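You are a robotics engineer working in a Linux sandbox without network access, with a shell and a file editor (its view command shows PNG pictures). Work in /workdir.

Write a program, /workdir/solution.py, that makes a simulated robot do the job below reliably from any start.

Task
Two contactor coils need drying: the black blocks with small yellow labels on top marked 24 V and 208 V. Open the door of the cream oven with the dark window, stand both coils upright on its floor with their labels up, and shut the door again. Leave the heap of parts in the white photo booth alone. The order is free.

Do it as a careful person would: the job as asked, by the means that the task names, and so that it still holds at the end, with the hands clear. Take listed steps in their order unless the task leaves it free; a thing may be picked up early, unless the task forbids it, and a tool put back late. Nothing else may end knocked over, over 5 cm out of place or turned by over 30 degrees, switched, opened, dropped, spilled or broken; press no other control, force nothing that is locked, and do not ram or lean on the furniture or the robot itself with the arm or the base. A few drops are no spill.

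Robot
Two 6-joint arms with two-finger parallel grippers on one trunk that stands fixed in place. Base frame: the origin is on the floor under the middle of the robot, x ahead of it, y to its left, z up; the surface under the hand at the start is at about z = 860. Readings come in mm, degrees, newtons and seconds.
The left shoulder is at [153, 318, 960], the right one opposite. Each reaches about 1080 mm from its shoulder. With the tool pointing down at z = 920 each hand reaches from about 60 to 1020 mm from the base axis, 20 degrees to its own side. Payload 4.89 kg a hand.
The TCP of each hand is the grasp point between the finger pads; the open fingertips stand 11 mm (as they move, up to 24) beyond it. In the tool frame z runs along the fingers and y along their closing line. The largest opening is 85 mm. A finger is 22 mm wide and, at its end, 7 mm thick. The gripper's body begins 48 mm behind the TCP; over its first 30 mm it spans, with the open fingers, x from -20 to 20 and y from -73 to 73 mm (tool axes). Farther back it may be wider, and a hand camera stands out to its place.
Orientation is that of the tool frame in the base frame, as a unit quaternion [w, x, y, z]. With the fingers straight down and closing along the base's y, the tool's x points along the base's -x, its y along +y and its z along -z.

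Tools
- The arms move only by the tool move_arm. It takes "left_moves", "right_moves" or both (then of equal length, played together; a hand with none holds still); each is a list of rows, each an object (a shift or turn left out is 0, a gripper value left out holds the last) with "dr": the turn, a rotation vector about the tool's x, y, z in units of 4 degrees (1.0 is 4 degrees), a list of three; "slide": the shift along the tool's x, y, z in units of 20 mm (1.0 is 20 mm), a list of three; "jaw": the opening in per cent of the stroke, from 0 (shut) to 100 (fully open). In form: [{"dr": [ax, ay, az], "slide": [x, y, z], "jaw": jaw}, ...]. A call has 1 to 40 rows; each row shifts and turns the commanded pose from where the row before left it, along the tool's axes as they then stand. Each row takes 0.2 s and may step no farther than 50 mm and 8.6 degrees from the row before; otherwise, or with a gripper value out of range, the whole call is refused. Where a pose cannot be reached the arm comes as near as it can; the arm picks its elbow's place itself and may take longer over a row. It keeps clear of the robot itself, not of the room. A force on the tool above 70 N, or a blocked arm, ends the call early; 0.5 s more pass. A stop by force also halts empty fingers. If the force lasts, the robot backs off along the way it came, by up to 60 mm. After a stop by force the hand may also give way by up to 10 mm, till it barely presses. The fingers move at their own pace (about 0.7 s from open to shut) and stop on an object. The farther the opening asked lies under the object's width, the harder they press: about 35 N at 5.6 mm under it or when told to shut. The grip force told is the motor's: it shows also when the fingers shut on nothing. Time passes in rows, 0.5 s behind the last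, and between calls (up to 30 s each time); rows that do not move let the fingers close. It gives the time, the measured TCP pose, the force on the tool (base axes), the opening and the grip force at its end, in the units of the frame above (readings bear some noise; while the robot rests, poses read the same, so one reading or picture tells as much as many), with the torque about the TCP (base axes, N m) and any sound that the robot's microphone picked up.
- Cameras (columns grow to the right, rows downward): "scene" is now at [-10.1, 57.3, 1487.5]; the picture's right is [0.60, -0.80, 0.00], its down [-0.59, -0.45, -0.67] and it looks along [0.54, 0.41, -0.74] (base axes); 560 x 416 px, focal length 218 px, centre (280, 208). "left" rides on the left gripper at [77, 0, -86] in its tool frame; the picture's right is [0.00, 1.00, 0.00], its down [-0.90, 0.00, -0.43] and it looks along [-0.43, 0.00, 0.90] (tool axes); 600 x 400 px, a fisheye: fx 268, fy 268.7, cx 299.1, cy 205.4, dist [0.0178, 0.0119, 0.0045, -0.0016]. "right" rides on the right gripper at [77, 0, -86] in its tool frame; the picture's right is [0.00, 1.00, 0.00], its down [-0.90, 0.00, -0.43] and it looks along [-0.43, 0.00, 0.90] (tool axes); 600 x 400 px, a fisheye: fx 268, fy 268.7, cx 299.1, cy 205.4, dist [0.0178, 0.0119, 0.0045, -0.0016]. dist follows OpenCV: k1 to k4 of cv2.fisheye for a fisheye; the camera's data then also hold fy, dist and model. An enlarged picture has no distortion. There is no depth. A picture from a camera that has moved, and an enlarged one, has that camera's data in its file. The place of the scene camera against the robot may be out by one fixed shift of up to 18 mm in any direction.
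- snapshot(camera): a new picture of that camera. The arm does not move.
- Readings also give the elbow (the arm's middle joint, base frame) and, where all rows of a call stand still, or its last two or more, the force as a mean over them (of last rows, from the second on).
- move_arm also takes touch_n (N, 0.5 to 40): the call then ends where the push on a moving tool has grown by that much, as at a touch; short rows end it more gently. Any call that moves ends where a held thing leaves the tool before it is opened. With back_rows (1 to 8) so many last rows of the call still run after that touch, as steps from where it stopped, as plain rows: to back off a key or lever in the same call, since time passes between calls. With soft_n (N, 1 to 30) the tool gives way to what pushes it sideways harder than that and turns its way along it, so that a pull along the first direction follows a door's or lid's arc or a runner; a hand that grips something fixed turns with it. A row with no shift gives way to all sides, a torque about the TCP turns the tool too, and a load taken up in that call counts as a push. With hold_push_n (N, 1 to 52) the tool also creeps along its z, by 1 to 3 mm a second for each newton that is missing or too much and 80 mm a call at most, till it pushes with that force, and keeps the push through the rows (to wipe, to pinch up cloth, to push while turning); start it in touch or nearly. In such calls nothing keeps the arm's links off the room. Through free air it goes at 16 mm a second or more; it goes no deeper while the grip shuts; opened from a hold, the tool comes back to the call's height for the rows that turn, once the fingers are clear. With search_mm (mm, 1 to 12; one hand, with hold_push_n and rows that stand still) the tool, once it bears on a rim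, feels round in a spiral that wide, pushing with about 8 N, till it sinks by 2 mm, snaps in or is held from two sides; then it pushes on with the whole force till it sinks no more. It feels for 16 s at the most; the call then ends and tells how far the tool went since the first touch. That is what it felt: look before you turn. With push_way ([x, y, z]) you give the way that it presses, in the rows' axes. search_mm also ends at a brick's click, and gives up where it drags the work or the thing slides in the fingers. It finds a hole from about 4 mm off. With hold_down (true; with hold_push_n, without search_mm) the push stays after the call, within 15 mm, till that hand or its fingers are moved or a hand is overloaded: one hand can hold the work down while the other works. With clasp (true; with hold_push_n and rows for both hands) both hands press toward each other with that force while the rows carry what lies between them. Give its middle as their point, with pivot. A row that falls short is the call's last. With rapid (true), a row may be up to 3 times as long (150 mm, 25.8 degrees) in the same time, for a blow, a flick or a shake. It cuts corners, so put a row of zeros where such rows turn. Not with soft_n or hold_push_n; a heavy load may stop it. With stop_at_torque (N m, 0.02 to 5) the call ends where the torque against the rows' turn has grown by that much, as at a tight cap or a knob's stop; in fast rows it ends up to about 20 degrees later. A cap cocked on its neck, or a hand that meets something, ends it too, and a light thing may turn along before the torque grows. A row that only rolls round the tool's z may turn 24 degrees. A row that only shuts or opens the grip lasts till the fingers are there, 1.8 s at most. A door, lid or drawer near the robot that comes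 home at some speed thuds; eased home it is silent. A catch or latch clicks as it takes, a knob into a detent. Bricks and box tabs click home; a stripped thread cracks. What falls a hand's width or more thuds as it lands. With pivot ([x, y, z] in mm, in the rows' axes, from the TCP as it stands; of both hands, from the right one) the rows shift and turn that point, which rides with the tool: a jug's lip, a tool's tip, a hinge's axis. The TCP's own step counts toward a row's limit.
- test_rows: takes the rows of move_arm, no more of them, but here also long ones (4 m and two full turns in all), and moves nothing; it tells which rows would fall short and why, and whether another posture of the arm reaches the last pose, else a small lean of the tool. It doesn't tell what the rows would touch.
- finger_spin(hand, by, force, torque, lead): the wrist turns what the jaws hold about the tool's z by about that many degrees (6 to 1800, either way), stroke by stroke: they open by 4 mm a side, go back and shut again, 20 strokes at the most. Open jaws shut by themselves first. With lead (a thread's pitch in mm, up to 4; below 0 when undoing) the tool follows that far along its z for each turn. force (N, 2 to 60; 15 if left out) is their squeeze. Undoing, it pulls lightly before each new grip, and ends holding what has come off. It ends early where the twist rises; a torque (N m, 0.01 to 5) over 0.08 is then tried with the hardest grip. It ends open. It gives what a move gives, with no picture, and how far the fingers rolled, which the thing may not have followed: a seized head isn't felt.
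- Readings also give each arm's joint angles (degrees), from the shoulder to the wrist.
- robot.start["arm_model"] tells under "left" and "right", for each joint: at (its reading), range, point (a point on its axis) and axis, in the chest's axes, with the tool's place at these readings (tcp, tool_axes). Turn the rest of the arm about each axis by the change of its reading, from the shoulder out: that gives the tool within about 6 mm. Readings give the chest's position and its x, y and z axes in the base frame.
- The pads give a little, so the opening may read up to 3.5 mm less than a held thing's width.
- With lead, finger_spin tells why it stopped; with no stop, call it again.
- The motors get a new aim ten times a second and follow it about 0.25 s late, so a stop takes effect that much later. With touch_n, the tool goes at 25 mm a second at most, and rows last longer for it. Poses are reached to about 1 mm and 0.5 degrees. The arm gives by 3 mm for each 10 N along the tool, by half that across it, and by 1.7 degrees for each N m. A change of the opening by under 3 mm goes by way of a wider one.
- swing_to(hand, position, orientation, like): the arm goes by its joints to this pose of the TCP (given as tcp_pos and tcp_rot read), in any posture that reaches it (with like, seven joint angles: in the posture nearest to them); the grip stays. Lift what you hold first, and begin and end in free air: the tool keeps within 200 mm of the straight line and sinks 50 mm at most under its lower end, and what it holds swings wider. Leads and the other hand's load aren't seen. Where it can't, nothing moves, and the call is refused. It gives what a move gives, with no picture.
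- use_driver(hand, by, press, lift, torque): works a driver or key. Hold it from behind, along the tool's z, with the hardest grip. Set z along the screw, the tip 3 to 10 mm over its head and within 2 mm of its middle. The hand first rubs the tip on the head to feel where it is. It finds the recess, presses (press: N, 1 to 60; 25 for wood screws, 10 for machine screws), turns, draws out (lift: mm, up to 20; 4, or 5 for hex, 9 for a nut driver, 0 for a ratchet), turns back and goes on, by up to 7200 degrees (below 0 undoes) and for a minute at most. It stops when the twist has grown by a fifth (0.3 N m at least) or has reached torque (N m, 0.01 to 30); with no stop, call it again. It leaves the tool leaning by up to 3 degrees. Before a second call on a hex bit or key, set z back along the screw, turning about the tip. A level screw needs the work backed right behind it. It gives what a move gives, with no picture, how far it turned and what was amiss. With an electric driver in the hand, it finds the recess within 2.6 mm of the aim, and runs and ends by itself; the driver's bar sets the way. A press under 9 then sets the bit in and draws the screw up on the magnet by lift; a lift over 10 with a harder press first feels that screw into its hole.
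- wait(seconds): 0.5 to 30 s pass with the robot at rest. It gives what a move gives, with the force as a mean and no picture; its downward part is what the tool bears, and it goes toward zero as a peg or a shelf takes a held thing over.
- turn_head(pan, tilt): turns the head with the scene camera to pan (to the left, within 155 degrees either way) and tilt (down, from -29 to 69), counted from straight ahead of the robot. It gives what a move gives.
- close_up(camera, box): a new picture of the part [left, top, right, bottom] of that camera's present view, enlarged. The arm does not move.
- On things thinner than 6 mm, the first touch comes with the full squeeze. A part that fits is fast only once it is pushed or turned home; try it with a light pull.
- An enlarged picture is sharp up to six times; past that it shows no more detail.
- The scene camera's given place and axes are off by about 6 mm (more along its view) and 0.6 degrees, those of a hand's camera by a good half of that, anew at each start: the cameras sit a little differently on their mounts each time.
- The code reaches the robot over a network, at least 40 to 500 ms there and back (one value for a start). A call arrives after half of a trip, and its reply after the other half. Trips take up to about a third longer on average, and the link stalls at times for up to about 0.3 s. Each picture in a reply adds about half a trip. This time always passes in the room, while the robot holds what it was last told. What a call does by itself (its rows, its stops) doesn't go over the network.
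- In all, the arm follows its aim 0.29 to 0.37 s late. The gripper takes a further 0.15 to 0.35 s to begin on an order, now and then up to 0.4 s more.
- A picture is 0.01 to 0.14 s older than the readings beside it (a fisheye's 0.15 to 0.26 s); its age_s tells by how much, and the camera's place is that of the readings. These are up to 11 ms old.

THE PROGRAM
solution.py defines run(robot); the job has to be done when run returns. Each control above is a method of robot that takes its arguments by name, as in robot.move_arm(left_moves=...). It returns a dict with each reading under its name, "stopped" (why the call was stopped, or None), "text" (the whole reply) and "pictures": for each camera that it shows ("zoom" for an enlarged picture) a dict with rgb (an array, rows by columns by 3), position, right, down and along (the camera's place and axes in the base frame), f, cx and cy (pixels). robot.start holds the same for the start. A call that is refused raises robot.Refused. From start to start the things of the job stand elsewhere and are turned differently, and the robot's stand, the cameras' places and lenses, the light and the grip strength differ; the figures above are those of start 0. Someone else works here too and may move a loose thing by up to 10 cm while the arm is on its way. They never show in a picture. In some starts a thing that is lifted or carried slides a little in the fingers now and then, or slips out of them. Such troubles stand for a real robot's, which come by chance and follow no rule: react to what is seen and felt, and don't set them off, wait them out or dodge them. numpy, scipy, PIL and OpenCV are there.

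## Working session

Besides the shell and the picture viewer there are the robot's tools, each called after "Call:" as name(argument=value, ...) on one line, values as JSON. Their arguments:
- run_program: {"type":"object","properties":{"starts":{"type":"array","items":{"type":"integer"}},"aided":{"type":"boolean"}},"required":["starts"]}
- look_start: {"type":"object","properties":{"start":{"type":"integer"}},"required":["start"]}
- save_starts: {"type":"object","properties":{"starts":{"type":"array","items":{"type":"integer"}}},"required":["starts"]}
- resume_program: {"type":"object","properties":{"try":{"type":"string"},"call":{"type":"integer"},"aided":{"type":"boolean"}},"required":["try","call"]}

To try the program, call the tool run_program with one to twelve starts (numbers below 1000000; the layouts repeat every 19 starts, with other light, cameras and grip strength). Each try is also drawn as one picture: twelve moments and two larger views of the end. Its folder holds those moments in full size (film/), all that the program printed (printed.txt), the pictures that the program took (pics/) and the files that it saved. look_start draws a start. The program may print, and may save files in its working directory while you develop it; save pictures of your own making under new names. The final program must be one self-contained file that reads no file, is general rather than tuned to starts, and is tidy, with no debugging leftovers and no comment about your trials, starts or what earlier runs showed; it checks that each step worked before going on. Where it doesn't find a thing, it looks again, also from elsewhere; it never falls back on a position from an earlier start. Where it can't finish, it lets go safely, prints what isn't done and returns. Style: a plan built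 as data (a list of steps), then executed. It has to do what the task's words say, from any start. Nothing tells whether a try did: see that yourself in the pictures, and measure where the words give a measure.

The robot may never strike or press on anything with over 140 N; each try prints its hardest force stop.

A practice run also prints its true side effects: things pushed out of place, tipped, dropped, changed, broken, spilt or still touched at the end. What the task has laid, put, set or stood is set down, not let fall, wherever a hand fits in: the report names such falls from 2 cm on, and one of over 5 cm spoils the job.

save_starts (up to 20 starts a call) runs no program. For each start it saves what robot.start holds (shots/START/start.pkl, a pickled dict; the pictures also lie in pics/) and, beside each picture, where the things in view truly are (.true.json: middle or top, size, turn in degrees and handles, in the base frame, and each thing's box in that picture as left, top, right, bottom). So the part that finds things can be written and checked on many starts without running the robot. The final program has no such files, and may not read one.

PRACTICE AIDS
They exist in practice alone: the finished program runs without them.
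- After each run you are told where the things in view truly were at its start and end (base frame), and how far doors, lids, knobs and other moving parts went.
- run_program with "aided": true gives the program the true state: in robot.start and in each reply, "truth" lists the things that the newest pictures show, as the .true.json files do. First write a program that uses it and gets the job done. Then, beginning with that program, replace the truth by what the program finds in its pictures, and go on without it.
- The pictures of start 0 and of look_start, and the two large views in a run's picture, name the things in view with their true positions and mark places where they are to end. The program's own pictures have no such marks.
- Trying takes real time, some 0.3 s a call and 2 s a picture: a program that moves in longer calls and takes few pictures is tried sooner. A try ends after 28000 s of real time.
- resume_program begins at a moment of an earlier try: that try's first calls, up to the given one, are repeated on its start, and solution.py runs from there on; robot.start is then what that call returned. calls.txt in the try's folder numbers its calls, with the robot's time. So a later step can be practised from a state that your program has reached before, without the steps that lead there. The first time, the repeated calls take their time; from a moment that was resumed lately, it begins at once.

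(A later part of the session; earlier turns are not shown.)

Call:
run_program(starts=[100,101,102,103,104,105,106,107,108,109,110,111], aided=false)

```text
start 100: the program ran to its end; ended at 255 s after 92 calls; force stops 0; side effects: none; picture: runs/020_start100/film.png
truly, at the start (base frame, mm): dryer door middle [879.0, 298.0, 988.0], turned to 0.0 degrees (shut 0.0, open 110.0); contactor coil middle [588.0, 344.0, 896.0], turned 14.0 degrees; coil dryer chamber top [990.0, 293.0, 900.0], turned -90.0 degrees; contactor coil middle [477.0, 330.0, 896.0], turned 85.0 degrees; lid middle [620.0, 30.0, 949.0], turned -90.0 degrees; test card middle [460.0, 25.0, 860.0], turned 0.0 degrees; screw jar middle [620.0, 30.0, 906.0], turned -90.0 degrees; kitchen scale middle [550.0, -150.0, 869.0], turned -90.0 degrees; kitchen scale tare button middle [464.0, -205.0, 879.0], slid to -0.0 (shut 0.0, open 2.0); rubber stamp middle [807.0, 10.0, 899.0], turned -80.0 degrees
truly, at the end (base frame, mm): dryer door middle [879.0, 298.0, 988.0], turned to 0.0 degrees (shut 0.0, open 110.0); contactor coil middle [937.0, 272.0, 936.0], turned 9.0 degrees; coil dryer chamber top [990.0, 293.0, 900.0], turned -90.0 degrees; contactor coil middle [939.0, 342.0, 936.0], turned 29.0 degrees; kitchen scale tare button middle [464.0, -205.0, 879.0], slid to -0.0 (shut 0.0, open 2.0); kitchen scale middle [550.0, -150.0, 869.0], turned -90.0 degrees
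truly, parts that move: dryer door turns from 0 (shut) to 110 (open) degrees: 0 at the start, 0 to 106.7 on the way, 0 at the end; kitchen scale tare button slides from 0 (shut) to 2 (open) mm: -0 at the start, -0 to -0 on the way, -0 at the end; dryer heat dial turns from -50 (shut) to 50 (open) degrees: -50 at the start, -50 to -50 on the way, -50 at the end; dryer heat switch turns from -25 (shut) to 25 (open) degrees: -25 at the start, -25 to -25 on the way, -25 at the end; printer power switch turns from -25 (shut) to 25 (open) degrees: -25 at the start, -25 to -25 on the way, -25 at the end; print key slides from 0 (shut) to 4 (open) mm: -0 at the start, -0 to -0 on the way, -0 at the end; printer lid turns from 0 (shut) to 105 (open) degrees: -0 at the start, -0 to -0 on the way, -0 at the end
Done: both coils stand in the oven and its door is shut.

start 101: the program ran to its end; ended at 259 s after 92 calls; force stops 0; side effects: none; picture: runs/020_start101/film.png
truly, at the start (base frame, mm): dryer door middle [979.0, 298.0, 988.0], turned to 0.0 degrees (shut 0.0, open 110.0); contactor coil middle [745.0, 193.0, 896.0], turned -76.0 degrees; coil dryer chamber top [1090.0, 293.0, 900.0], turned -90.0 degrees; contactor coil middle [659.0, 406.0, 896.0], turned 78.0 degrees; test card middle [560.0, 25.0, 860.0], turned 0.0 degrees; lid middle [720.0, 30.0, 949.0], turned -90.0 degrees; screw jar middle [720.0, 30.0, 906.0], turned -90.0 degrees; kitchen scale tare button middle [564.0, -205.0, 879.0], slid to -0.0 (shut 0.0, open 2.0); kitchen scale middle [650.0, -150.0, 869.0], turned -90.0 degrees
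truly, at the end (base frame, mm): dryer door middle [979.0, 298.0, 988.0], turned to 0.0 degrees (shut 0.0, open 110.0); contactor coil middle [1035.0, 341.0, 936.0], turned 29.0 degrees; coil dryer chamber top [1090.0, 293.0, 900.0], turned -90.0 degrees; contactor coil middle [1036.0, 274.0, 936.0], turned 10.0 degrees; kitchen scale tare button middle [564.0, -205.0, 879.0], slid to -0.0 (shut 0.0, open 2.0)
truly, parts that move: dryer door turns from 0 (shut) to 110 (open) degrees: 0 at the start, 0 to 104.9 on the way, 0 at the end; kitchen scale tare button slides from 0 (shut) to 2 (open) mm: -0 at the start, -0 to -0 on the way, -0 at the end; printer power switch turns from -25 (shut) to 25 (open) degrees: -25 at the start, -25 to -25 on the way, -25 at the end; dryer heat dial turns from -50 (shut) to 50 (open) degrees: -50 at the start, -50 to -50 on the way, -50 at the end; dryer heat switch turns from -25 (shut) to 25 (open) degrees: -25 at the start, -25 to -25 on the way, -25 at the end; print key slides from 0 (shut) to 4 (open) mm: -0 at the start, -0 to -0 on the way, -0 at the end; printer lid turns from 0 (shut) to 105 (open) degrees: -0 at the start, -0 to -0 on the way, -0 at the end
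Done: both coils stand in the oven and its door is shut.

start 102: the program ran to its end; ended at 240 s after 92 calls; force stops 0; side effects: none; picture: runs/020_start102/film.png
truly, at the start (base frame, mm): dryer door middle [829.0, -253.0, 988.0], turned to 0.0 degrees (shut 0.0, open 110.0); contactor coil middle [720.0, -438.0, 896.0], turned 156.0 degrees; coil dryer chamber top [940.0, -257.0, 900.0], turned -90.0 degrees; contactor coil middle [552.0, -183.0, 896.0], turned 78.0 degrees; lid middle [570.0, -520.0, 949.0], turned -90.0 degrees; screw jar middle [570.0, -520.0, 906.0], turned -90.0 degrees; test card middle [410.0, -525.0, 860.0], turned 0.0 degrees; rubber stamp middle [666.0, -540.0, 899.0], turned -80.0 degrees; dryer heat dial middle [831.0, -400.0, 986.0], turned to -50.0 degrees (shut -50.0, open 50.0); kitchen scale middle [500.0, -700.0, 869.0], turned -90.0 degrees; ink pad middle [751.0, -530.0, 866.0], turned -90.0 degrees; dryer heat switch middle [825.0, -400.0, 915.0], turned to -25.0 degrees (shut -25.0, open 25.0)
truly, at the end (base frame, mm): dryer door middle [829.0, -253.0, 988.0], turned to 0.0 degrees (shut 0.0, open 110.0); contactor coil middle [887.0, -207.0, 936.0], turned -160.0 degrees; coil dryer chamber top [940.0, -257.0, 900.0], turned -90.0 degrees; contactor coil middle [884.0, -275.0, 936.0], turned 6.0 degrees; lid middle [570.0, -520.0, 949.0], turned -90.0 degrees; test card middle [410.0, -525.0, 860.0], turned 0.0 degrees; screw jar middle [570.0, -520.0, 906.0], turned -90.0 degrees
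truly, parts that move: dryer door turns from 0 (shut) to 110 (open) degrees: 0 at the start, 0 to 106.4 on the way, 0 at the end; dryer heat dial turns from -50 (shut) to 50 (open) degrees: -50 at the start, -50 to -50 on the way, -50 at the end; dryer heat switch turns from -25 (shut) to 25 (open) degrees: -25 at the start, -25 to -25 on the way, -25 at the end; printer power switch turns from -25 (shut) to 25 (open) degrees: -25 at the start, -25 to -25 on the way, -25 at the end; kitchen scale tare button slides from 0 (shut) to 2 (open) mm: -0 at the start, -0 to -0 on the way, -0 at the end; print key slides from 0 (shut) to 4 (open) mm: -0 at the start, -0 to -0 on the way, -0 at the end; printer lid turns from 0 (shut) to 105 (open) degrees: -0 at the start, -0 to -0 on the way, -0 at the end
Done: both coils stand in the oven and its door is shut.

start 103: the program ran to its end; ended at 292 s after 102 calls; force stops 0; side effects: none; picture: runs/020_start103/film.png
truly, at the start (base frame, mm): dryer door middle [830.0, 347.0, 988.0], turned to 0.0 degrees (shut 0.0, open 110.0); contactor coil middle [609.0, 224.0, 896.0], turned -51.0 degrees; contactor coil middle [518.0, 211.0, 896.0], turned -15.0 degrees; lid middle [570.0, 80.0, 949.0], turned -90.0 degrees; screw jar middle [570.0, 80.0, 906.0], turned -90.0 degrees; kitchen scale middle [500.0, -100.0, 869.0], turned -90.0 degrees; test card middle [410.0, 75.0, 860.0], turned 0.0 degrees; kitchen scale tare button middle [414.0, -155.0, 879.0], slid to -0.0 (shut 0.0, open 2.0); rubber stamp middle [659.0, 60.0, 899.0], turned -80.0 degrees; ink pad middle [744.0, 70.0, 866.0], turned -90.0 degrees; printer power switch middle [807.0, -76.0, 945.0], turned to -25.0 degrees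 (shut -25.0, open 25.0); label roll middle [700.0, -200.0, 886.0], turned -90.0 degrees; print key middle [812.0, -140.0, 935.0], slid to -0.0 (shut 0.0, open 4.0); dryer heat dial middle [831.0, 200.0, 986.0], turned to -50.0 degrees (shut -50.0, open 50.0)
truly, at the end (base frame, mm): dryer door middle [830.0, 347.0, 988.0], turned to -0.0 degrees (shut 0.0, open 110.0); contactor coil middle [886.0, 391.0, 936.0], turned -150.0 degrees; coil dryer chamber top [940.0, 343.0, 900.0], turned -90.0 degrees; contactor coil middle [886.0, 325.0, 936.0], turned 4.0 degrees; kitchen scale tare button middle [414.0, -155.0, 879.0], slid to -0.0 (shut 0.0, open 2.0); lid middle [570.0, 80.0, 949.0], turned -90.0 degrees; kitchen scale middle [500.0, -100.0, 869.0], turned -90.0 degrees
truly, parts that move: dryer door turns from 0 (shut) to 110 (open) degrees: 0 at the start, 0 to 109.3 on the way, -0 at the end; kitchen scale tare button slides from 0 (shut) to 2 (open) mm: -0 at the start, -0 to -0 on the way, -0 at the end; printer power switch turns from -25 (shut) to 25 (open) degrees: -25 at the start, -25 to -25 on the way, -25 at the end; print key slides from 0 (shut) to 4 (open) mm: -0 at the start, -0 to -0 on the way, -0 at the end; dryer heat dial turns from -50 (shut) to 50 (open) degrees: -50 at the start, -50 to -50 on the way, -50 at the end; dryer heat switch turns from -25 (shut) to 25 (open) degrees: -25 at the start, -25 to -25 on the way, -25 at the end; printer lid turns from 0 (shut) to 105 (open) degrees: -0 at the start, -0 to -0 on the way, -0 at the end
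Done: both coils stand in the oven and its door is shut.

start 104: the program ran to its end; ended at 317 s after 121 calls; force stops 0; side effects: none; picture: runs/020_start104/film.png
truly, at the start (base frame, mm): dryer door middle [730.0, 247.0, 988.0], turned to 0.0 degrees (shut 0.0, open 110.0); contactor coil middle [256.0, 264.0, 896.0], turned -12.0 degrees; coil dryer chamber top [840.0, 243.0, 900.0], turned -90.0 degrees; contactor coil middle [459.0, 201.0, 896.0], turned -48.0 degrees; lid middle [470.0, -20.0, 949.0], turned -90.0 degrees; screw jar middle [470.0, -20.0, 906.0], turned -90.0 degrees; rubber stamp middle [600.0, 34.0, 899.0], turned -80.0 degrees; dryer heat dial middle [731.0, 100.0, 986.0], turned to -50.0 degrees (shut -50.0, open 50.0); test card middle [310.0, -25.0, 860.0], turned 0.0 degrees; dryer heat switch middle [726.0, 100.0, 915.0], turned to -25.0 degrees (shut -25.0, open 25.0); ink pad middle [685.0, 44.0, 866.0], turned -90.0 degrees; kitchen scale middle [400.0, -200.0, 869.0], turned -90.0 degrees; printer power switch middle [707.0, -176.0, 945.0], turned to -25.0 degrees (shut -25.0, open 25.0); print key middle [712.0, -240.0, 935.0], slid to -0.0 (shut 0.0, open 4.0); kitchen scale tare button middle [314.0, -255.0, 879.0], slid to -0.0 (shut 0.0, open 2.0); label roll middle [600.0, -300.0, 886.0], turned -90.0 degrees
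truly, at the end (base frame, mm): dryer door middle [730.0, 247.0, 988.0], turned to -0.0 degrees (shut 0.0, open 110.0); contactor coil middle [789.0, 224.0, 936.0], turned 10.0 degrees; coil dryer chamber top [840.0, 243.0, 900.0], turned -90.0 degrees; contactor coil middle [786.0, 291.0, 936.0], turned 35.0 degrees; kitchen scale tare button middle [314.0, -255.0, 879.0], slid to -0.0 (shut 0.0, open 2.0); kitchen scale middle [400.0, -200.0, 869.0], turned -90.0 degrees; label roll middle [600.0, -300.0, 886.0], turned -90.0 degrees; lid middle [470.0, -20.0, 949.0], turned -90.0 degrees
truly, parts that move: dryer door turns from 0 (shut) to 110 (open) degrees: 0 at the start, 0 to 105.7 on the way, -0 at the end; dryer heat dial turns from -50 (shut) to 50 (open) degrees: -50 at the start, -50 to -50 on the way, -50 at the end; dryer heat switch turns from -25 (shut) to 25 (open) degrees: -25 at the start, -25 to -25 on the way, -25 at the end; printer power switch turns from -25 (shut) to 25 (open) degrees: -25 at the start, -25 to -25 on the way, -25 at the end; print key slides from 0 (shut) to 4 (open) mm: -0 at the start, -0 to -0 on the way, -0 at the end; kitchen scale tare button slides from 0 (shut) to 2 (open) mm: -0 at the start, -0 to -0 on the way, -0 at the end; printer lid turns from 0 (shut) to 105 (open) degrees: -0 at the start, -0 to -0 on the way, -0 at the end
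Done: both coils stand in the oven and its door is shut.

start 105: the program ran to its end; ended at 303 s after 112 calls; force stops 0; side effects: none; picture: runs/020_start105/film.png
truly, at the start (base frame, mm): dryer door middle [829.0, -252.0, 988.0], turned to 0.0 degrees (shut 0.0, open 110.0); contactor coil middle [461.0, -252.0, 896.0], turned 29.0 degrees; coil dryer chamber top [940.0, -257.0, 900.0], turned -90.0 degrees; contactor coil middle [465.0, -446.0, 896.0], turned -28.0 degrees; lid middle [570.0, -520.0, 949.0], turned -90.0 degrees; screw jar middle [570.0, -520.0, 906.0], turned -90.0 degrees; test card middle [410.0, -525.0, 860.0], turned 0.0 degrees
truly, at the end (base frame, mm): dryer door middle [829.0, -252.0, 988.0], turned to -0.0 degrees (shut 0.0, open 110.0); contactor coil middle [888.0, -276.0, 936.0], turned 5.0 degrees; coil dryer chamber top [940.0, -257.0, 900.0], turned -90.0 degrees; contactor coil middle [889.0, -208.0, 936.0], turned -160.0 degrees; lid middle [570.0, -520.0, 949.0], turned -90.0 degrees; test card middle [410.0, -525.0, 860.0], turned 0.0 degrees; screw jar middle [570.0, -520.0, 906.0], turned -90.0 degrees
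truly, parts that move: dryer door turns from 0 (shut) to 110 (open) degrees: 0 at the start, 0 to 106.6 on the way, -0 at the end; dryer heat dial turns from -50 (shut) to 50 (open) degrees: -50 at the start, -50 to -50 on the way, -50 at the end; dryer heat switch turns from -25 (shut) to 25 (open) degrees: -25 at the start, -25 to -25 on the way, -25 at the end; printer power switch turns from -25 (shut) to 25 (open) degrees: -25 at the start, -25 to -25 on the way, -25 at the end; kitchen scale tare button slides from 0 (shut) to 2 (open) mm: -0 at the start, -0 to -0 on the way, -0 at the end; print key slides from 0 (shut) to 4 (open) mm: -0 at the start, -0 to -0 on the way, -0 at the end; printer lid turns from 0 (shut) to 105 (open) degrees: -0 at the start, -0 to -0 on the way, -0 at the end
Done: both coils stand in the oven and its door is shut.

start 106: the program ran to its end; ended at 269 s after 102 calls; force stops 0; side effects: none; picture: runs/020_start106/film.png
truly, at the start (base frame, mm): dryer door middle [829.0, -253.0, 988.0], turned to 0.0 degrees (shut 0.0, open 110.0); contactor coil middle [476.0, -172.0, 896.0], turned -150.0 degrees; coil dryer chamber top [940.0, -257.0, 900.0], turned -90.0 degrees; contactor coil middle [523.0, -245.0, 896.0], turned 124.0 degrees; lid middle [570.0, -520.0, 949.0], turned -90.0 degrees; screw jar middle [570.0, -520.0, 906.0], turned -90.0 degrees; test card middle [410.0, -525.0, 860.0], turned 0.0 degrees; rubber stamp middle [700.0, -456.0, 899.0], turned -80.0 degrees; dryer heat dial middle [831.0, -400.0, 986.0], turned to -50.0 degrees (shut -50.0, open 50.0); dryer heat switch middle [825.0, -400.0, 915.0], turned to -25.0 degrees (shut -25.0, open 25.0); ink pad middle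 [785.0, -446.0, 866.0], turned -90.0 degrees; kitchen scale middle [500.0, -700.0, 869.0], turned -90.0 degrees
truly, at the end (base frame, mm): dryer door middle [829.0, -253.0, 988.0], turned to 0.0 degrees (shut 0.0, open 110.0); contactor coil middle [886.0, -277.0, 936.0], turned -175.0 degrees; coil dryer chamber top [940.0, -257.0, 900.0], turned -90.0 degrees; contactor coil middle [887.0, -210.0, 936.0], turned 20.0 degrees; lid middle [570.0, -520.0, 949.0], turned -90.0 degrees; test card middle [410.0, -525.0, 860.0], turned 0.0 degrees; screw jar middle [570.0, -520.0, 906.0], turned -90.0 degrees
truly, parts that move: dryer door turns from 0 (shut) to 110 (open) degrees: 0 at the start, 0 to 107.1 on the way, 0 at the end; dryer heat dial turns from -50 (shut) to 50 (open) degrees: -50 at the start, -50 to -50 on the way, -50 at the end; dryer heat switch turns from -25 (shut) to 25 (open) degrees: -25 at the start, -25 to -25 on the way, -25 at the end; printer power switch turns from -25 (shut) to 25 (open) degrees: -25 at the start, -25 to -25 on the way, -25 at the end; kitchen scale tare button slides from 0 (shut) to 2 (open) mm: -0 at the start, -0 to -0 on the way, -0 at the end; print key slides from 0 (shut) to 4 (open) mm: -0 at the start, -0 to -0 on the way, -0 at the end; printer lid turns from 0 (shut) to 105 (open) degrees: -0 at the start, -0 to -0 on the way, -0 at the end
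Done: both coils stand in the oven and its door is shut.

start 107: the program ran to its end; ended at 274 s after 92 calls; force stops 0; side effects: none; picture: runs/020_start107/film.png
truly, at the start (base frame, mm): dryer door middle [730.0, 347.0, 988.0], turned to 0.0 degrees (shut 0.0, open 110.0); contactor coil middle [383.0, 159.0, 896.0], turned 89.0 degrees; coil dryer chamber top [840.0, 343.0, 900.0], turned -90.0 degrees; contactor coil middle [374.0, 324.0, 896.0], turned 94.0 degrees; lid middle [470.0, 80.0, 949.0], turned -90.0 degrees; screw jar middle [470.0, 80.0, 906.0], turned -90.0 degrees; test card middle [310.0, 75.0, 860.0], turned 0.0 degrees; kitchen scale middle [400.0, -100.0, 869.0], turned -90.0 degrees; rubber stamp middle [600.0, 219.0, 899.0], turned -80.0 degrees; dryer heat dial middle [731.0, 200.0, 986.0], turned to -50.0 degrees (shut -50.0, open 50.0); printer power switch middle [707.0, -76.0, 945.0], turned to -25.0 degrees (shut -25.0, open 25.0); dryer heat switch middle [726.0, 200.0, 915.0], turned to -25.0 degrees (shut -25.0, open 25.0); kitchen scale tare button middle [314.0, -155.0, 879.0], slid to -0.0 (shut 0.0, open 2.0); print key middle [712.0, -140.0, 935.0], slid to -0.0 (shut 0.0, open 4.0); ink pad middle [685.0, 229.0, 866.0], turned -90.0 degrees; label roll middle [600.0, -200.0, 886.0], turned -90.0 degrees
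truly, at the end (base frame, mm): dryer door middle [730.0, 347.0, 988.0], turned to -0.0 degrees (shut 0.0, open 110.0); contactor coil middle [786.0, 324.0, 936.0], turned -175.0 degrees; coil dryer chamber top [840.0, 343.0, 900.0], turned -90.0 degrees; contactor coil middle [791.0, 393.0, 936.0], turned -149.0 degrees; lid middle [470.0, 80.0, 949.0], turned -90.0 degrees; kitchen scale tare button middle [314.0, -155.0, 879.0], slid to -0.0 (shut 0.0, open 2.0); screw jar middle [470.0, 80.0, 906.0], turned -90.0 degrees; kitchen scale middle [400.0, -100.0, 869.0], turned -90.0 degrees; rubber stamp middle [600.0, 219.0, 899.0], turned -80.0 degrees; label roll middle [600.0, -200.0, 886.0], turned -90.0 degrees
truly, parts that move: dryer door turns from 0 (shut) to 110 (open) degrees: 0 at the start, 0 to 105.9 on the way, -0 at the end; dryer heat dial turns from -50 (shut) to 50 (open) degrees: -50 at the start, -50 to -50 on the way, -50 at the end; printer power switch turns from -25 (shut) to 25 (open) degrees: -25 at the start, -25 to -25 on the way, -25 at the end; dryer heat switch turns from -25 (shut) to 25 (open) degrees: -25 at the start, -25 to -25 on the way, -25 at the end; kitchen scale tare button slides from 0 (shut) to 2 (open) mm: -0 at the start, -0 to -0 on the way, -0 at the end; print key slides from 0 (shut) to 4 (open) mm: -0 at the start, -0 to -0 on the way, -0 at the end; printer lid turns from 0 (shut) to 105 (open) degrees: -0 at the start, -0 to -0 on the way, -0 at the end
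Done: both coils stand in the oven and its door is shut.

start 108: the program ran to its end; ended at 264 s after 92 calls; force stops 0; side effects: none; picture: runs/020_start108/film.png
truly, at the start (base frame, mm): dryer door middle [930.0, 347.0, 988.0], turned to 0.0 degrees (shut 0.0, open 110.0); contactor coil middle [458.0, 157.0, 896.0], turned 172.0 degrees; coil dryer chamber top [1040.0, 343.0, 900.0], turned -90.0 degrees; contactor coil middle [705.0, 165.0, 896.0], turned 158.0 degrees; lid middle [670.0, 80.0, 949.0], turned -90.0 degrees; kitchen scale tare button middle [514.0, -155.0, 879.0], slid to -0.0 (shut 0.0, open 2.0); kitchen scale middle [600.0, -100.0, 869.0], turned -90.0 degrees; test card middle [510.0, 75.0, 860.0], turned 0.0 degrees; screw jar middle [670.0, 80.0, 906.0], turned -90.0 degrees; rubber stamp middle [800.0, 26.0, 899.0], turned -80.0 degrees
truly, at the end (base frame, mm): dryer door middle [930.0, 347.0, 988.0], turned to -0.0 degrees (shut 0.0, open 110.0); contactor coil middle [988.0, 332.0, 936.0], turned -171.0 degrees; coil dryer chamber top [1040.0, 343.0, 900.0], turned -90.0 degrees; contactor coil middle [991.0, 394.0, 936.0], turned -151.0 degrees; kitchen scale tare button middle [514.0, -155.0, 879.0], slid to -0.0 (shut 0.0, open 2.0)
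truly, parts that move: dryer door turns from 0 (shut) to 110 (open) degrees: 0 at the start, 0 to 107.3 on the way, -0 at the end; kitchen scale tare button slides from 0 (shut) to 2 (open) mm: -0 at the start, -0 to -0 on the way, -0 at the end; dryer heat dial turns from -50 (shut) to 50 (open) degrees: -50 at the start, -50 to -50 on the way, -50 at the end; dryer heat switch turns from -25 (shut) to 25 (open) degrees: -25 at the start, -25 to -25 on the way, -25 at the end; printer power switch turns from -25 (shut) to 25 (open) degrees: -25 at the start, -25 to -25 on the way, -25 at the end; print key slides from 0 (shut) to 4 (open) mm: -0 at the start, -0 to -0 on the way, -0 at the end; printer lid turns from 0 (shut) to 105 (open) degrees: -0 at the start, -0 to -0 on the way, -0 at the end
Done: both coils stand in the oven and its door is shut.

start 109: the program ran to its end; ended at 402 s after 160 calls; force stops 0; side effects: none; picture: runs/020_start109/film.png
truly, at the start (base frame, mm): dryer door middle [780.0, 397.0, 988.0], turned to 0.0 degrees (shut 0.0, open 110.0); contactor coil middle [646.0, 286.0, 896.0], turned -165.0 degrees; coil dryer chamber top [890.0, 393.0, 900.0], turned -90.0 degrees; contactor coil middle [528.0, 313.0, 896.0], turned 83.0 degrees; lid middle [520.0, 130.0, 949.0], turned -90.0 degrees; screw jar middle [520.0, 130.0, 906.0], turned -90.0 degrees; rubber stamp middle [612.0, 110.0, 899.0], turned -80.0 degrees; kitchen scale middle [450.0, -50.0, 869.0], turned -90.0 degrees; test card middle [360.0, 125.0, 860.0], turned 0.0 degrees; kitchen scale tare button middle [364.0, -105.0, 879.0], slid to -0.0 (shut 0.0, open 2.0); printer power switch middle [757.0, -26.0, 945.0], turned to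 -25.0 degrees (shut -25.0, open 25.0); ink pad middle [697.0, 120.0, 866.0], turned -90.0 degrees; label roll middle [650.0, -150.0, 886.0], turned -90.0 degrees; dryer heat dial middle [781.0, 250.0, 986.0], turned to -50.0 degrees (shut -50.0, open 50.0); print key middle [762.0, -90.0, 935.0], slid to -0.0 (shut 0.0, open 4.0); dryer heat switch middle [776.0, 250.0, 915.0], turned to -25.0 degrees (shut -25.0, open 25.0)
truly, at the end (base frame, mm): dryer door middle [780.0, 397.0, 988.0], turned to -0.0 degrees (shut 0.0, open 110.0); contactor coil middle [839.0, 440.0, 936.0], turned -156.0 degrees; coil dryer chamber top [890.0, 393.0, 900.0], turned -90.0 degrees; contactor coil middle [838.0, 372.0, 936.0], turned 5.0 degrees; lid middle [520.0, 130.0, 949.0], turned -90.0 degrees; screw jar middle [520.0, 130.0, 906.0], turned -90.0 degrees; kitchen scale tare button middle [364.0, -105.0, 879.0], slid to -0.0 (shut 0.0, open 2.0); test card middle [360.0, 125.0, 860.0], turned 0.0 degrees
truly, parts that move: dryer door turns from 0 (shut) to 110 (open) degrees: 0 at the start, 0 to 107.1 on the way, -0 at the end; kitchen scale tare button slides from 0 (shut) to 2 (open) mm: -0 at the start, -0 to -0 on the way, -0 at the end; printer power switch turns from -25 (shut) to 25 (open) degrees: -25 at the start, -25 to -25 on the way, -25 at the end; dryer heat dial turns from -50 (shut) to 50 (open) degrees: -50 at the start, -50 to -50 on the way, -50 at the end; print key slides from 0 (shut) to 4 (open) mm: -0 at the start, -0 to -0 on the way, -0 at the end; dryer heat switch turns from -25 (shut) to 25 (open) degrees: -25 at the start, -25 to -25 on the way, -25 at the end; printer lid turns from 0 (shut) to 105 (open) degrees: -0 at the start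, -0 to -0 on the way, -0 at the end
stand the first coil in the oven: the coil met something on its way: stopped in row 7 (left hand): the force on the tool changed by as much as was asked; the commanded pose now lies on the row's line, as far along as the tool got
stand the first coil in the oven: the coil has slid too far in the fingers
Done: both coils stand in the oven and its door is shut.

start 110: the program ran to its end; ended at 393 s after 162 calls; force stops 0; side effects: none; picture: runs/020_start110/film.png
truly, at the start (base frame, mm): dryer door middle [829.0, -252.0, 988.0], turned to 0.0 degrees (shut 0.0, open 110.0); contactor coil middle [477.0, -384.0, 896.0], turned -140.0 degrees; coil dryer chamber top [940.0, -257.0, 900.0], turned -90.0 degrees; contactor coil middle [503.0, -164.0, 896.0], turned 65.0 degrees; lid middle [570.0, -520.0, 949.0], turned -90.0 degrees; screw jar middle [570.0, -520.0, 906.0], turned -90.0 degrees; test card middle [410.0, -525.0, 860.0], turned 0.0 degrees; rubber stamp middle [700.0, -482.0, 899.0], turned -80.0 degrees
truly, at the end (base frame, mm): dryer door middle [829.0, -252.0, 988.0], turned to -0.0 degrees (shut 0.0, open 110.0); contactor coil middle [886.0, -282.0, 936.0], turned 1.0 degrees; coil dryer chamber top [940.0, -257.0, 900.0], turned -90.0 degrees; contactor coil middle [886.0, -206.0, 936.0], turned 15.0 degrees; lid middle [570.0, -520.0, 949.0], turned -90.0 degrees; test card middle [410.0, -525.0, 860.0], turned 0.0 degrees; screw jar middle [570.0, -520.0, 906.0], turned -90.0 degrees
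truly, parts that move: dryer door turns from 0 (shut) to 110 (open) degrees: 0 at the start, 0 to 106.6 on the way, -0 at the end; dryer heat dial turns from -50 (shut) to 50 (open) degrees: -50 at the start, -50 to -50 on the way, -50 at the end; dryer heat switch turns from -25 (shut) to 25 (open) degrees: -25 at the start, -25 to -25 on the way, -25 at the end; printer power switch turns from -25 (shut) to 25 (open) degrees: -25 at the start, -25 to -25 on the way, -25 at the end; kitchen scale tare button slides from 0 (shut) to 2 (open) mm: -0 at the start, -0 to -0 on the way, -0 at the end; print key slides from 0 (shut) to 4 (open) mm: -0 at the start, -0 to -0 on the way, -0 at the end; printer lid turns from 0 (shut) to 105 (open) degrees: -0 at the start, -0 to -0 on the way, -0 at the end
stand the first coil in the oven: the coil has slid too far in the fingers
stand the first coil in the oven: the coil has slid too far in the fingers
stand the first coil in the oven: the coil has slid too far in the fingers
Done: both coils stand in the oven and its door is shut.

start 111: the program ran to its end; ended at 238 s after 92 calls; force stops 0; side effects: none; picture: runs/020_start111/film.png
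truly, at the start (base frame, mm): dryer door middle [780.0, 297.0, 988.0], turned to 0.0 degrees (shut 0.0, open 110.0); contactor coil middle [381.0, 167.0, 896.0], turned -99.0 degrees; coil dryer chamber top [890.0, 293.0, 900.0], turned -90.0 degrees; contactor coil middle [523.0, 219.0, 896.0], turned -129.0 degrees; lid middle [520.0, 30.0, 949.0], turned -90.0 degrees; screw jar middle [520.0, 30.0, 906.0], turned -90.0 degrees; test card middle [360.0, 25.0, 860.0], turned 0.0 degrees; kitchen scale middle [450.0, -150.0, 869.0], turned -90.0 degrees; kitchen scale tare button middle [364.0, -205.0, 879.0], slid to -0.0 (shut 0.0, open 2.0); rubber stamp middle [650.0, 95.0, 899.0], turned -80.0 degrees
truly, at the end (base frame, mm): dryer door middle [780.0, 297.0, 988.0], turned to 0.0 degrees (shut 0.0, open 110.0); contactor coil middle [837.0, 276.0, 936.0], turned 10.0 degrees; coil dryer chamber top [890.0, 293.0, 900.0], turned -90.0 degrees; contactor coil middle [837.0, 343.0, 936.0], turned -149.0 degrees; kitchen scale tare button middle [364.0, -205.0, 879.0], slid to -0.0 (shut 0.0, open 2.0); kitchen scale middle [450.0, -150.0, 869.0], turned -90.0 degrees; lid middle [520.0, 30.0, 949.0], turned -90.0 degrees
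truly, parts that move: dryer door turns from 0 (shut) to 110 (open) degrees: 0 at the start, 0 to 107.8 on the way, 0 at the end; kitchen scale tare button slides from 0 (shut) to 2 (open) mm: -0 at the start, -0 to -0 on the way, -0 at the end; dryer heat dial turns from -50 (shut) to 50 (open) degrees: -50 at the start, -50 to -50 on the way, -50 at the end; dryer heat switch turns from -25 (shut) to 25 (open) degrees: -25 at the start, -25 to -25 on the way, -25 at the end; printer power switch turns from -25 (shut) to 25 (open) degrees: -25 at the start, -25 to -25 on the way, -25 at the end; print key slides from 0 (shut) to 4 (open) mm: -0 at the start, -0 to -0 on the way, -0 at the end; printer lid turns from 0 (shut) to 105 (open) degrees: -0 at the start, -0 to -0 on the way, -0 at the end
Done: both coils stand in the oven and its door is shut.
```

View /workdir/runs/020_start109/film.png

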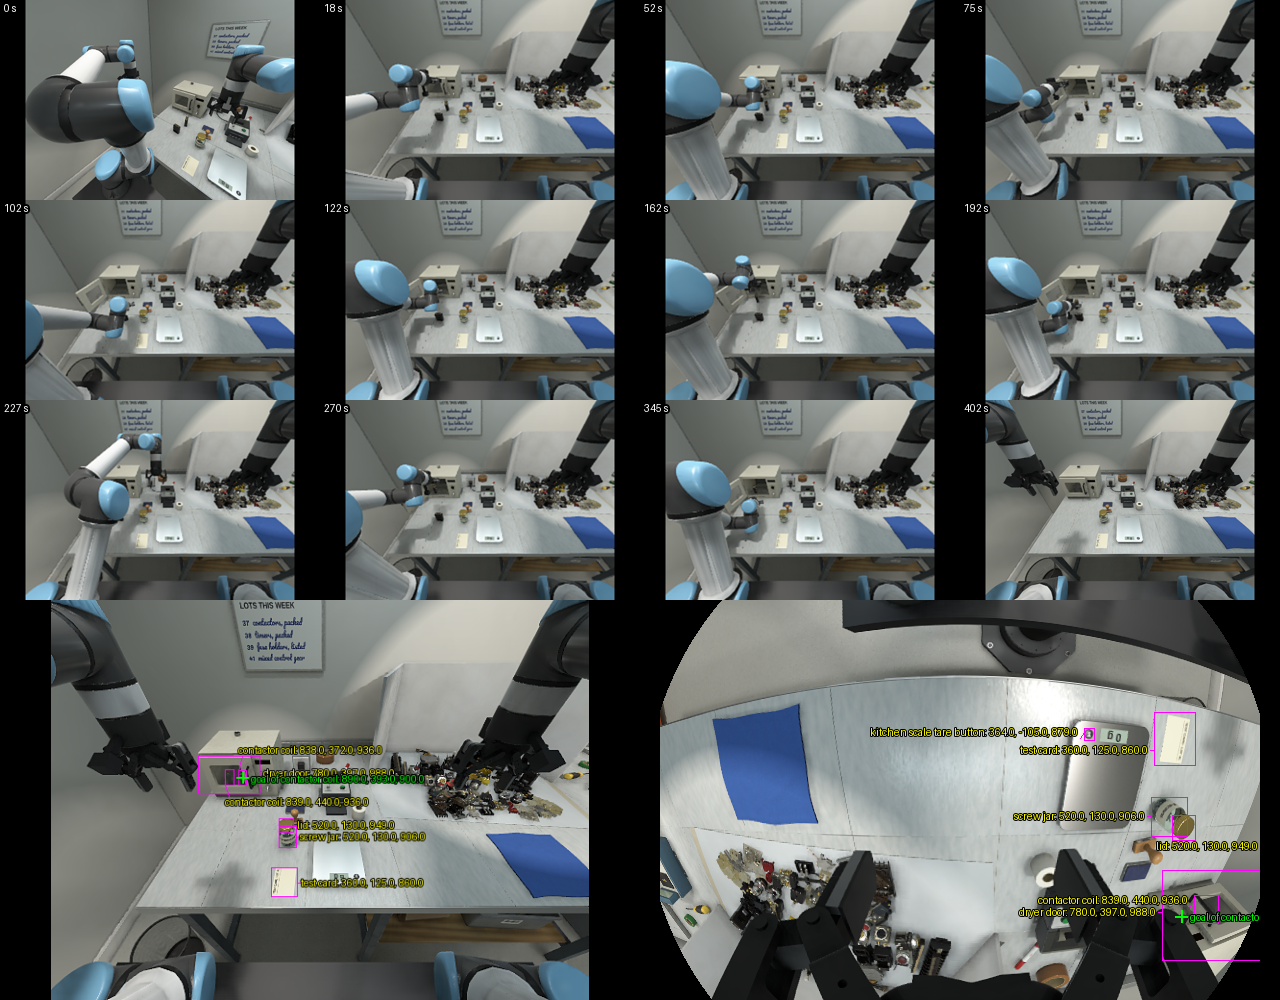

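```bash
cd /workdir && ls runs/020_start109 runs/020_start109/pics | head -120; cat runs/020_start109/calls.txt | cut -c1-220 | sed -n 40,125p; cat cs.py
```

```text
runs/020_start109:
calls.txt
film
film.png
pics
printed.txt
solution.py

runs/020_start109/pics:
000_left.json
000_left.png
000_right.json
000_right.png
000_scene.json
000_scene.png
005_scene.json
005_scene.png
007_zoom.json
007_zoom.png
010_zoom.json
010_zoom.png
012_left.json
012_left.png
015_left.json
015_left.png
017_left.json
017_left.png
020_left.json
020_left.png
033_zoom.json
033_zoom.png
035_zoom.json
035_zoom.png
038_zoom.json
038_zoom.png
040_left.json
040_left.png
043_left.json
043_left.png
045_left.json
045_left.png
048_left.json
048_left.png
051_zoom.json
051_zoom.png
058_zoom.json
058_zoom.png
068_zoom.json
068_zoom.png
070_zoom.json
070_zoom.png
073_left.json
073_left.png
075_left.json
075_left.png
078_left.json
078_left.png
080_left.json
080_left.png
083_zoom.json
083_zoom.png
095_zoom.json
095_zoom.png
101_zoom.json
101_zoom.png
108_zoom.json
108_zoom.png
111_zoom.json
111_zoom.png
113_left.json
113_left.png
115_left.json
115_left.png
118_left.json
118_left.png
120_left.json
120_left.png
123_zoom.json
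123_zoom.png
128_zoom.json
128_zoom.png
137_zoom.json
137_zoom.png
139_zoom.json
139_zoom.png
141_zoom.json
141_zoom.png
143_zoom.json
143_zoom.png
145_left.json
145_left.png
148_left.json
148_left.png
150_left.json
150_left.png
152_left.json
152_left.png
155_zoom.json
155_zoom.png
166_zoom.json
166_zoom.png
172_zoom.json
172_zoom.png
180_zoom.json
180_zoom.png
182_zoom.json
182_zoom.png
192_zoom.json
192_zoom.png
40 107.4 s move_arm
41 109.0 s move_arm
42 110.6 s move_arm
43 115.6 s move_arm
44 115.7 s close_up
45 117.1 s move_arm
46 119.2 s move_arm
47 120.9 s move_arm
48 122.2 s move_arm
49 123.6 s move_arm
50 126.6 s move_arm
51 128.8 s move_arm
52 128.9 s close_up
53 131.5 s move_arm
54 131.6 s close_up
55 136.2 s move_arm
56 136.3 s snapshot
57 140.4 s move_arm
58 140.5 s snapshot
59 144.1 s move_arm
60 144.2 s snapshot
61 148.3 s move_arm
62 148.5 s snapshot
63 162.2 s move_arm
64 162.3 s close_up
65 167.7 s move_arm
66 169.7 s move_arm
67 171.3 s move_arm
68 173.9 s move_arm
69 175.5 s move_arm
70 179.2 s move_arm
71 180.8 s move_arm
72 183.8 s move_arm
73 186.8 s move_arm
74 186.9 s close_up
75 192.1 s move_arm
76 194.3 s move_arm
77 195.9 s move_arm
78 200.2 s move_arm
79 200.3 s close_up
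80 202.9 s move_arm
81 204.1 s move_arm
82 205.7 s move_arm
83 208.7 s move_arm
84 211.1 s move_arm
85 211.2 s close_up
86 213.8 s move_arm
87 213.9 s close_up
88 219.1 s move_arm
89 219.3 s snapshot
90 224.0 s move_arm
91 224.1 s snapshot
92 227.4 s move_arm
93 227.5 s snapshot
94 231.8 s move_arm
95 232.0 s snapshot
96 242.2 s move_arm
97 242.3 s close_up
98 247.7 s move_arm
99 249.9 s move_arm
100 251.5 s move_arm
101 253.7 s move_arm
102 253.8 s close_up
103 255.3 s move_arm
104 260.1 s move_arm
105 262.9 s move_arm
106 264.2 s move_arm
107 267.4 s move_arm
108 270.3 s move_arm
109 270.4 s close_up
110 272.9 s move_arm
111 273.1 s close_up
112 275.7 s move_arm
113 275.8 s close_up
114 278.3 s move_arm
115 278.5 s close_up
116 283.7 s move_arm
117 283.8 s snapshot
118 288.5 s move_arm
119 288.6 s snapshot
120 292.0 s move_arm
121 292.1 s snapshot
122 296.2 s move_arm
123 296.3 s snapshot
124 308.4 s move_arm
125 308.5 s close_up
from rv import *
import sys
ims=[]
for a in sys.argv[2:]:
    d,ns=a.split(':')
    for n in ns.split(','):
        r=rd(glob.glob('runs/'+d)[-1],int(n)); im=np.ascontiguousarray(gam(r.pic['rgb'],.7)[::-1,::-1]); cv2.putText(im,f'{d[-7:]} {n} {r.who}',(5,25),0,.8,(255,0,0),2); ims.append(im)
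        print(d,n,r.who,r.oven.local(r.pose[:3]),r.pose[3:],[(r.oven.local(np.array(t['centre'])).round().tolist(),t['yaw'],t['tilt']) for t in r.coils])
sheet(ims,'pics/a.png',int(sys.argv[1]),380)
```

```bash
cd /workdir && sed -n 30,47p runs/020_start109/calls.txt; grep -n "close_up" runs/020_start110/calls.txt | tr '\n' ' '; ls runs/020_start110/pics | grep zoom.png | tr '\n' ' '; cat > sheet.py <<'EOF'
import sys, cv2, numpy as np, glob
from PIL import Image
ims=[]
for a in sys.argv[2:]:
    d,ns=a.split(':')
    for n in ns.split(','):
        f=glob.glob(f'runs/{d}/pics/{int(n):03d}_*.png')[0]
        im=np.array(Image.open(f).convert('RGB'))
        im=(255*(im/255.)**.7).astype(np.uint8)[::-1,::-1]
        s=380/max(im.shape[:2]); im=cv2.resize(np.ascontiguousarray(im),None,fx=s,fy=s)
        c=np.zeros((380,380,3),np.uint8); c[:im.shape[0],:im.shape[1]]=im
        cv2.putText(c,f'{d[-3:]} {n}',(5,25),0,.8,(255,0,0),2); ims.append(c)
k=int(sys.argv[1])
while len(ims)%k: ims.append(np.zeros((380,380,3),np.uint8))
Image.fromarray(np.vstack([np.hstack(ims[i:i+k]) for i in range(0,len(ims),k)])).save('pics/a.png')
EOF
python sheet.py 4 020_start109:51,58,83,95,101,123,128,137
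```

```text
30 79.3 s move_arm
31 79.4 s snapshot
32 83.5 s move_arm
33 83.6 s snapshot
34 87.2 s move_arm
35 87.3 s snapshot
36 91.4 s move_arm
37 91.5 s snapshot
38 102.1 s move_arm
39 102.2 s close_up
40 107.4 s move_arm
41 109.0 s move_arm
42 110.6 s move_arm
43 115.6 s move_arm
44 115.7 s close_up
45 117.1 s move_arm
46 119.2 s move_arm
47 120.9 s move_arm
6:6 10.4 s close_up 8:8 14.5 s close_up 25:25 61.8 s close_up 27:27 66.4 s close_up 29:29 68.9 s close_up 39:39 98.4 s close_up 44:44 113.1 s close_up 50:50 125.7 s close_up 52:52 128.2 s close_up 62:62 156.3 s close_up 67:67 168.2 s close_up 73:73 180.3 s close_up 75:75 182.8 s close_up 85:85 209.4 s close_up 90:90 220.9 s close_up 96:96 231.4 s close_up 98:98 233.9 s close_up 108:108 259.1 s close_up 113:113 269.4 s close_up 120:120 284.3 s close_up 122:122 286.8 s close_up 124:124 289.2 s close_up 126:126 291.7 s close_up 136:136 322.4 s close_up 142:142 341.3 s close_up 149:149 357.6 s close_up 151:151 360.0 s close_up 160:160 387.4 s close_up 007_zoom.png 010_zoom.png 033_zoom.png 035_zoom.png 038_zoom.png 051_zoom.png 058_zoom.png 065_zoom.png 068_zoom.png 081_zoom.png 087_zoom.png 094_zoom.png 096_zoom.png 109_zoom.png 115_zoom.png 121_zoom.png 124_zoom.png 135_zoom.png 141_zoom.png 149_zoom.png 151_zoom.png 153_zoom.png 155_zoom.png 167_zoom.png 174_zoom.png 182_zoom.png 184_zoom.png 194_zoom.png 
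```

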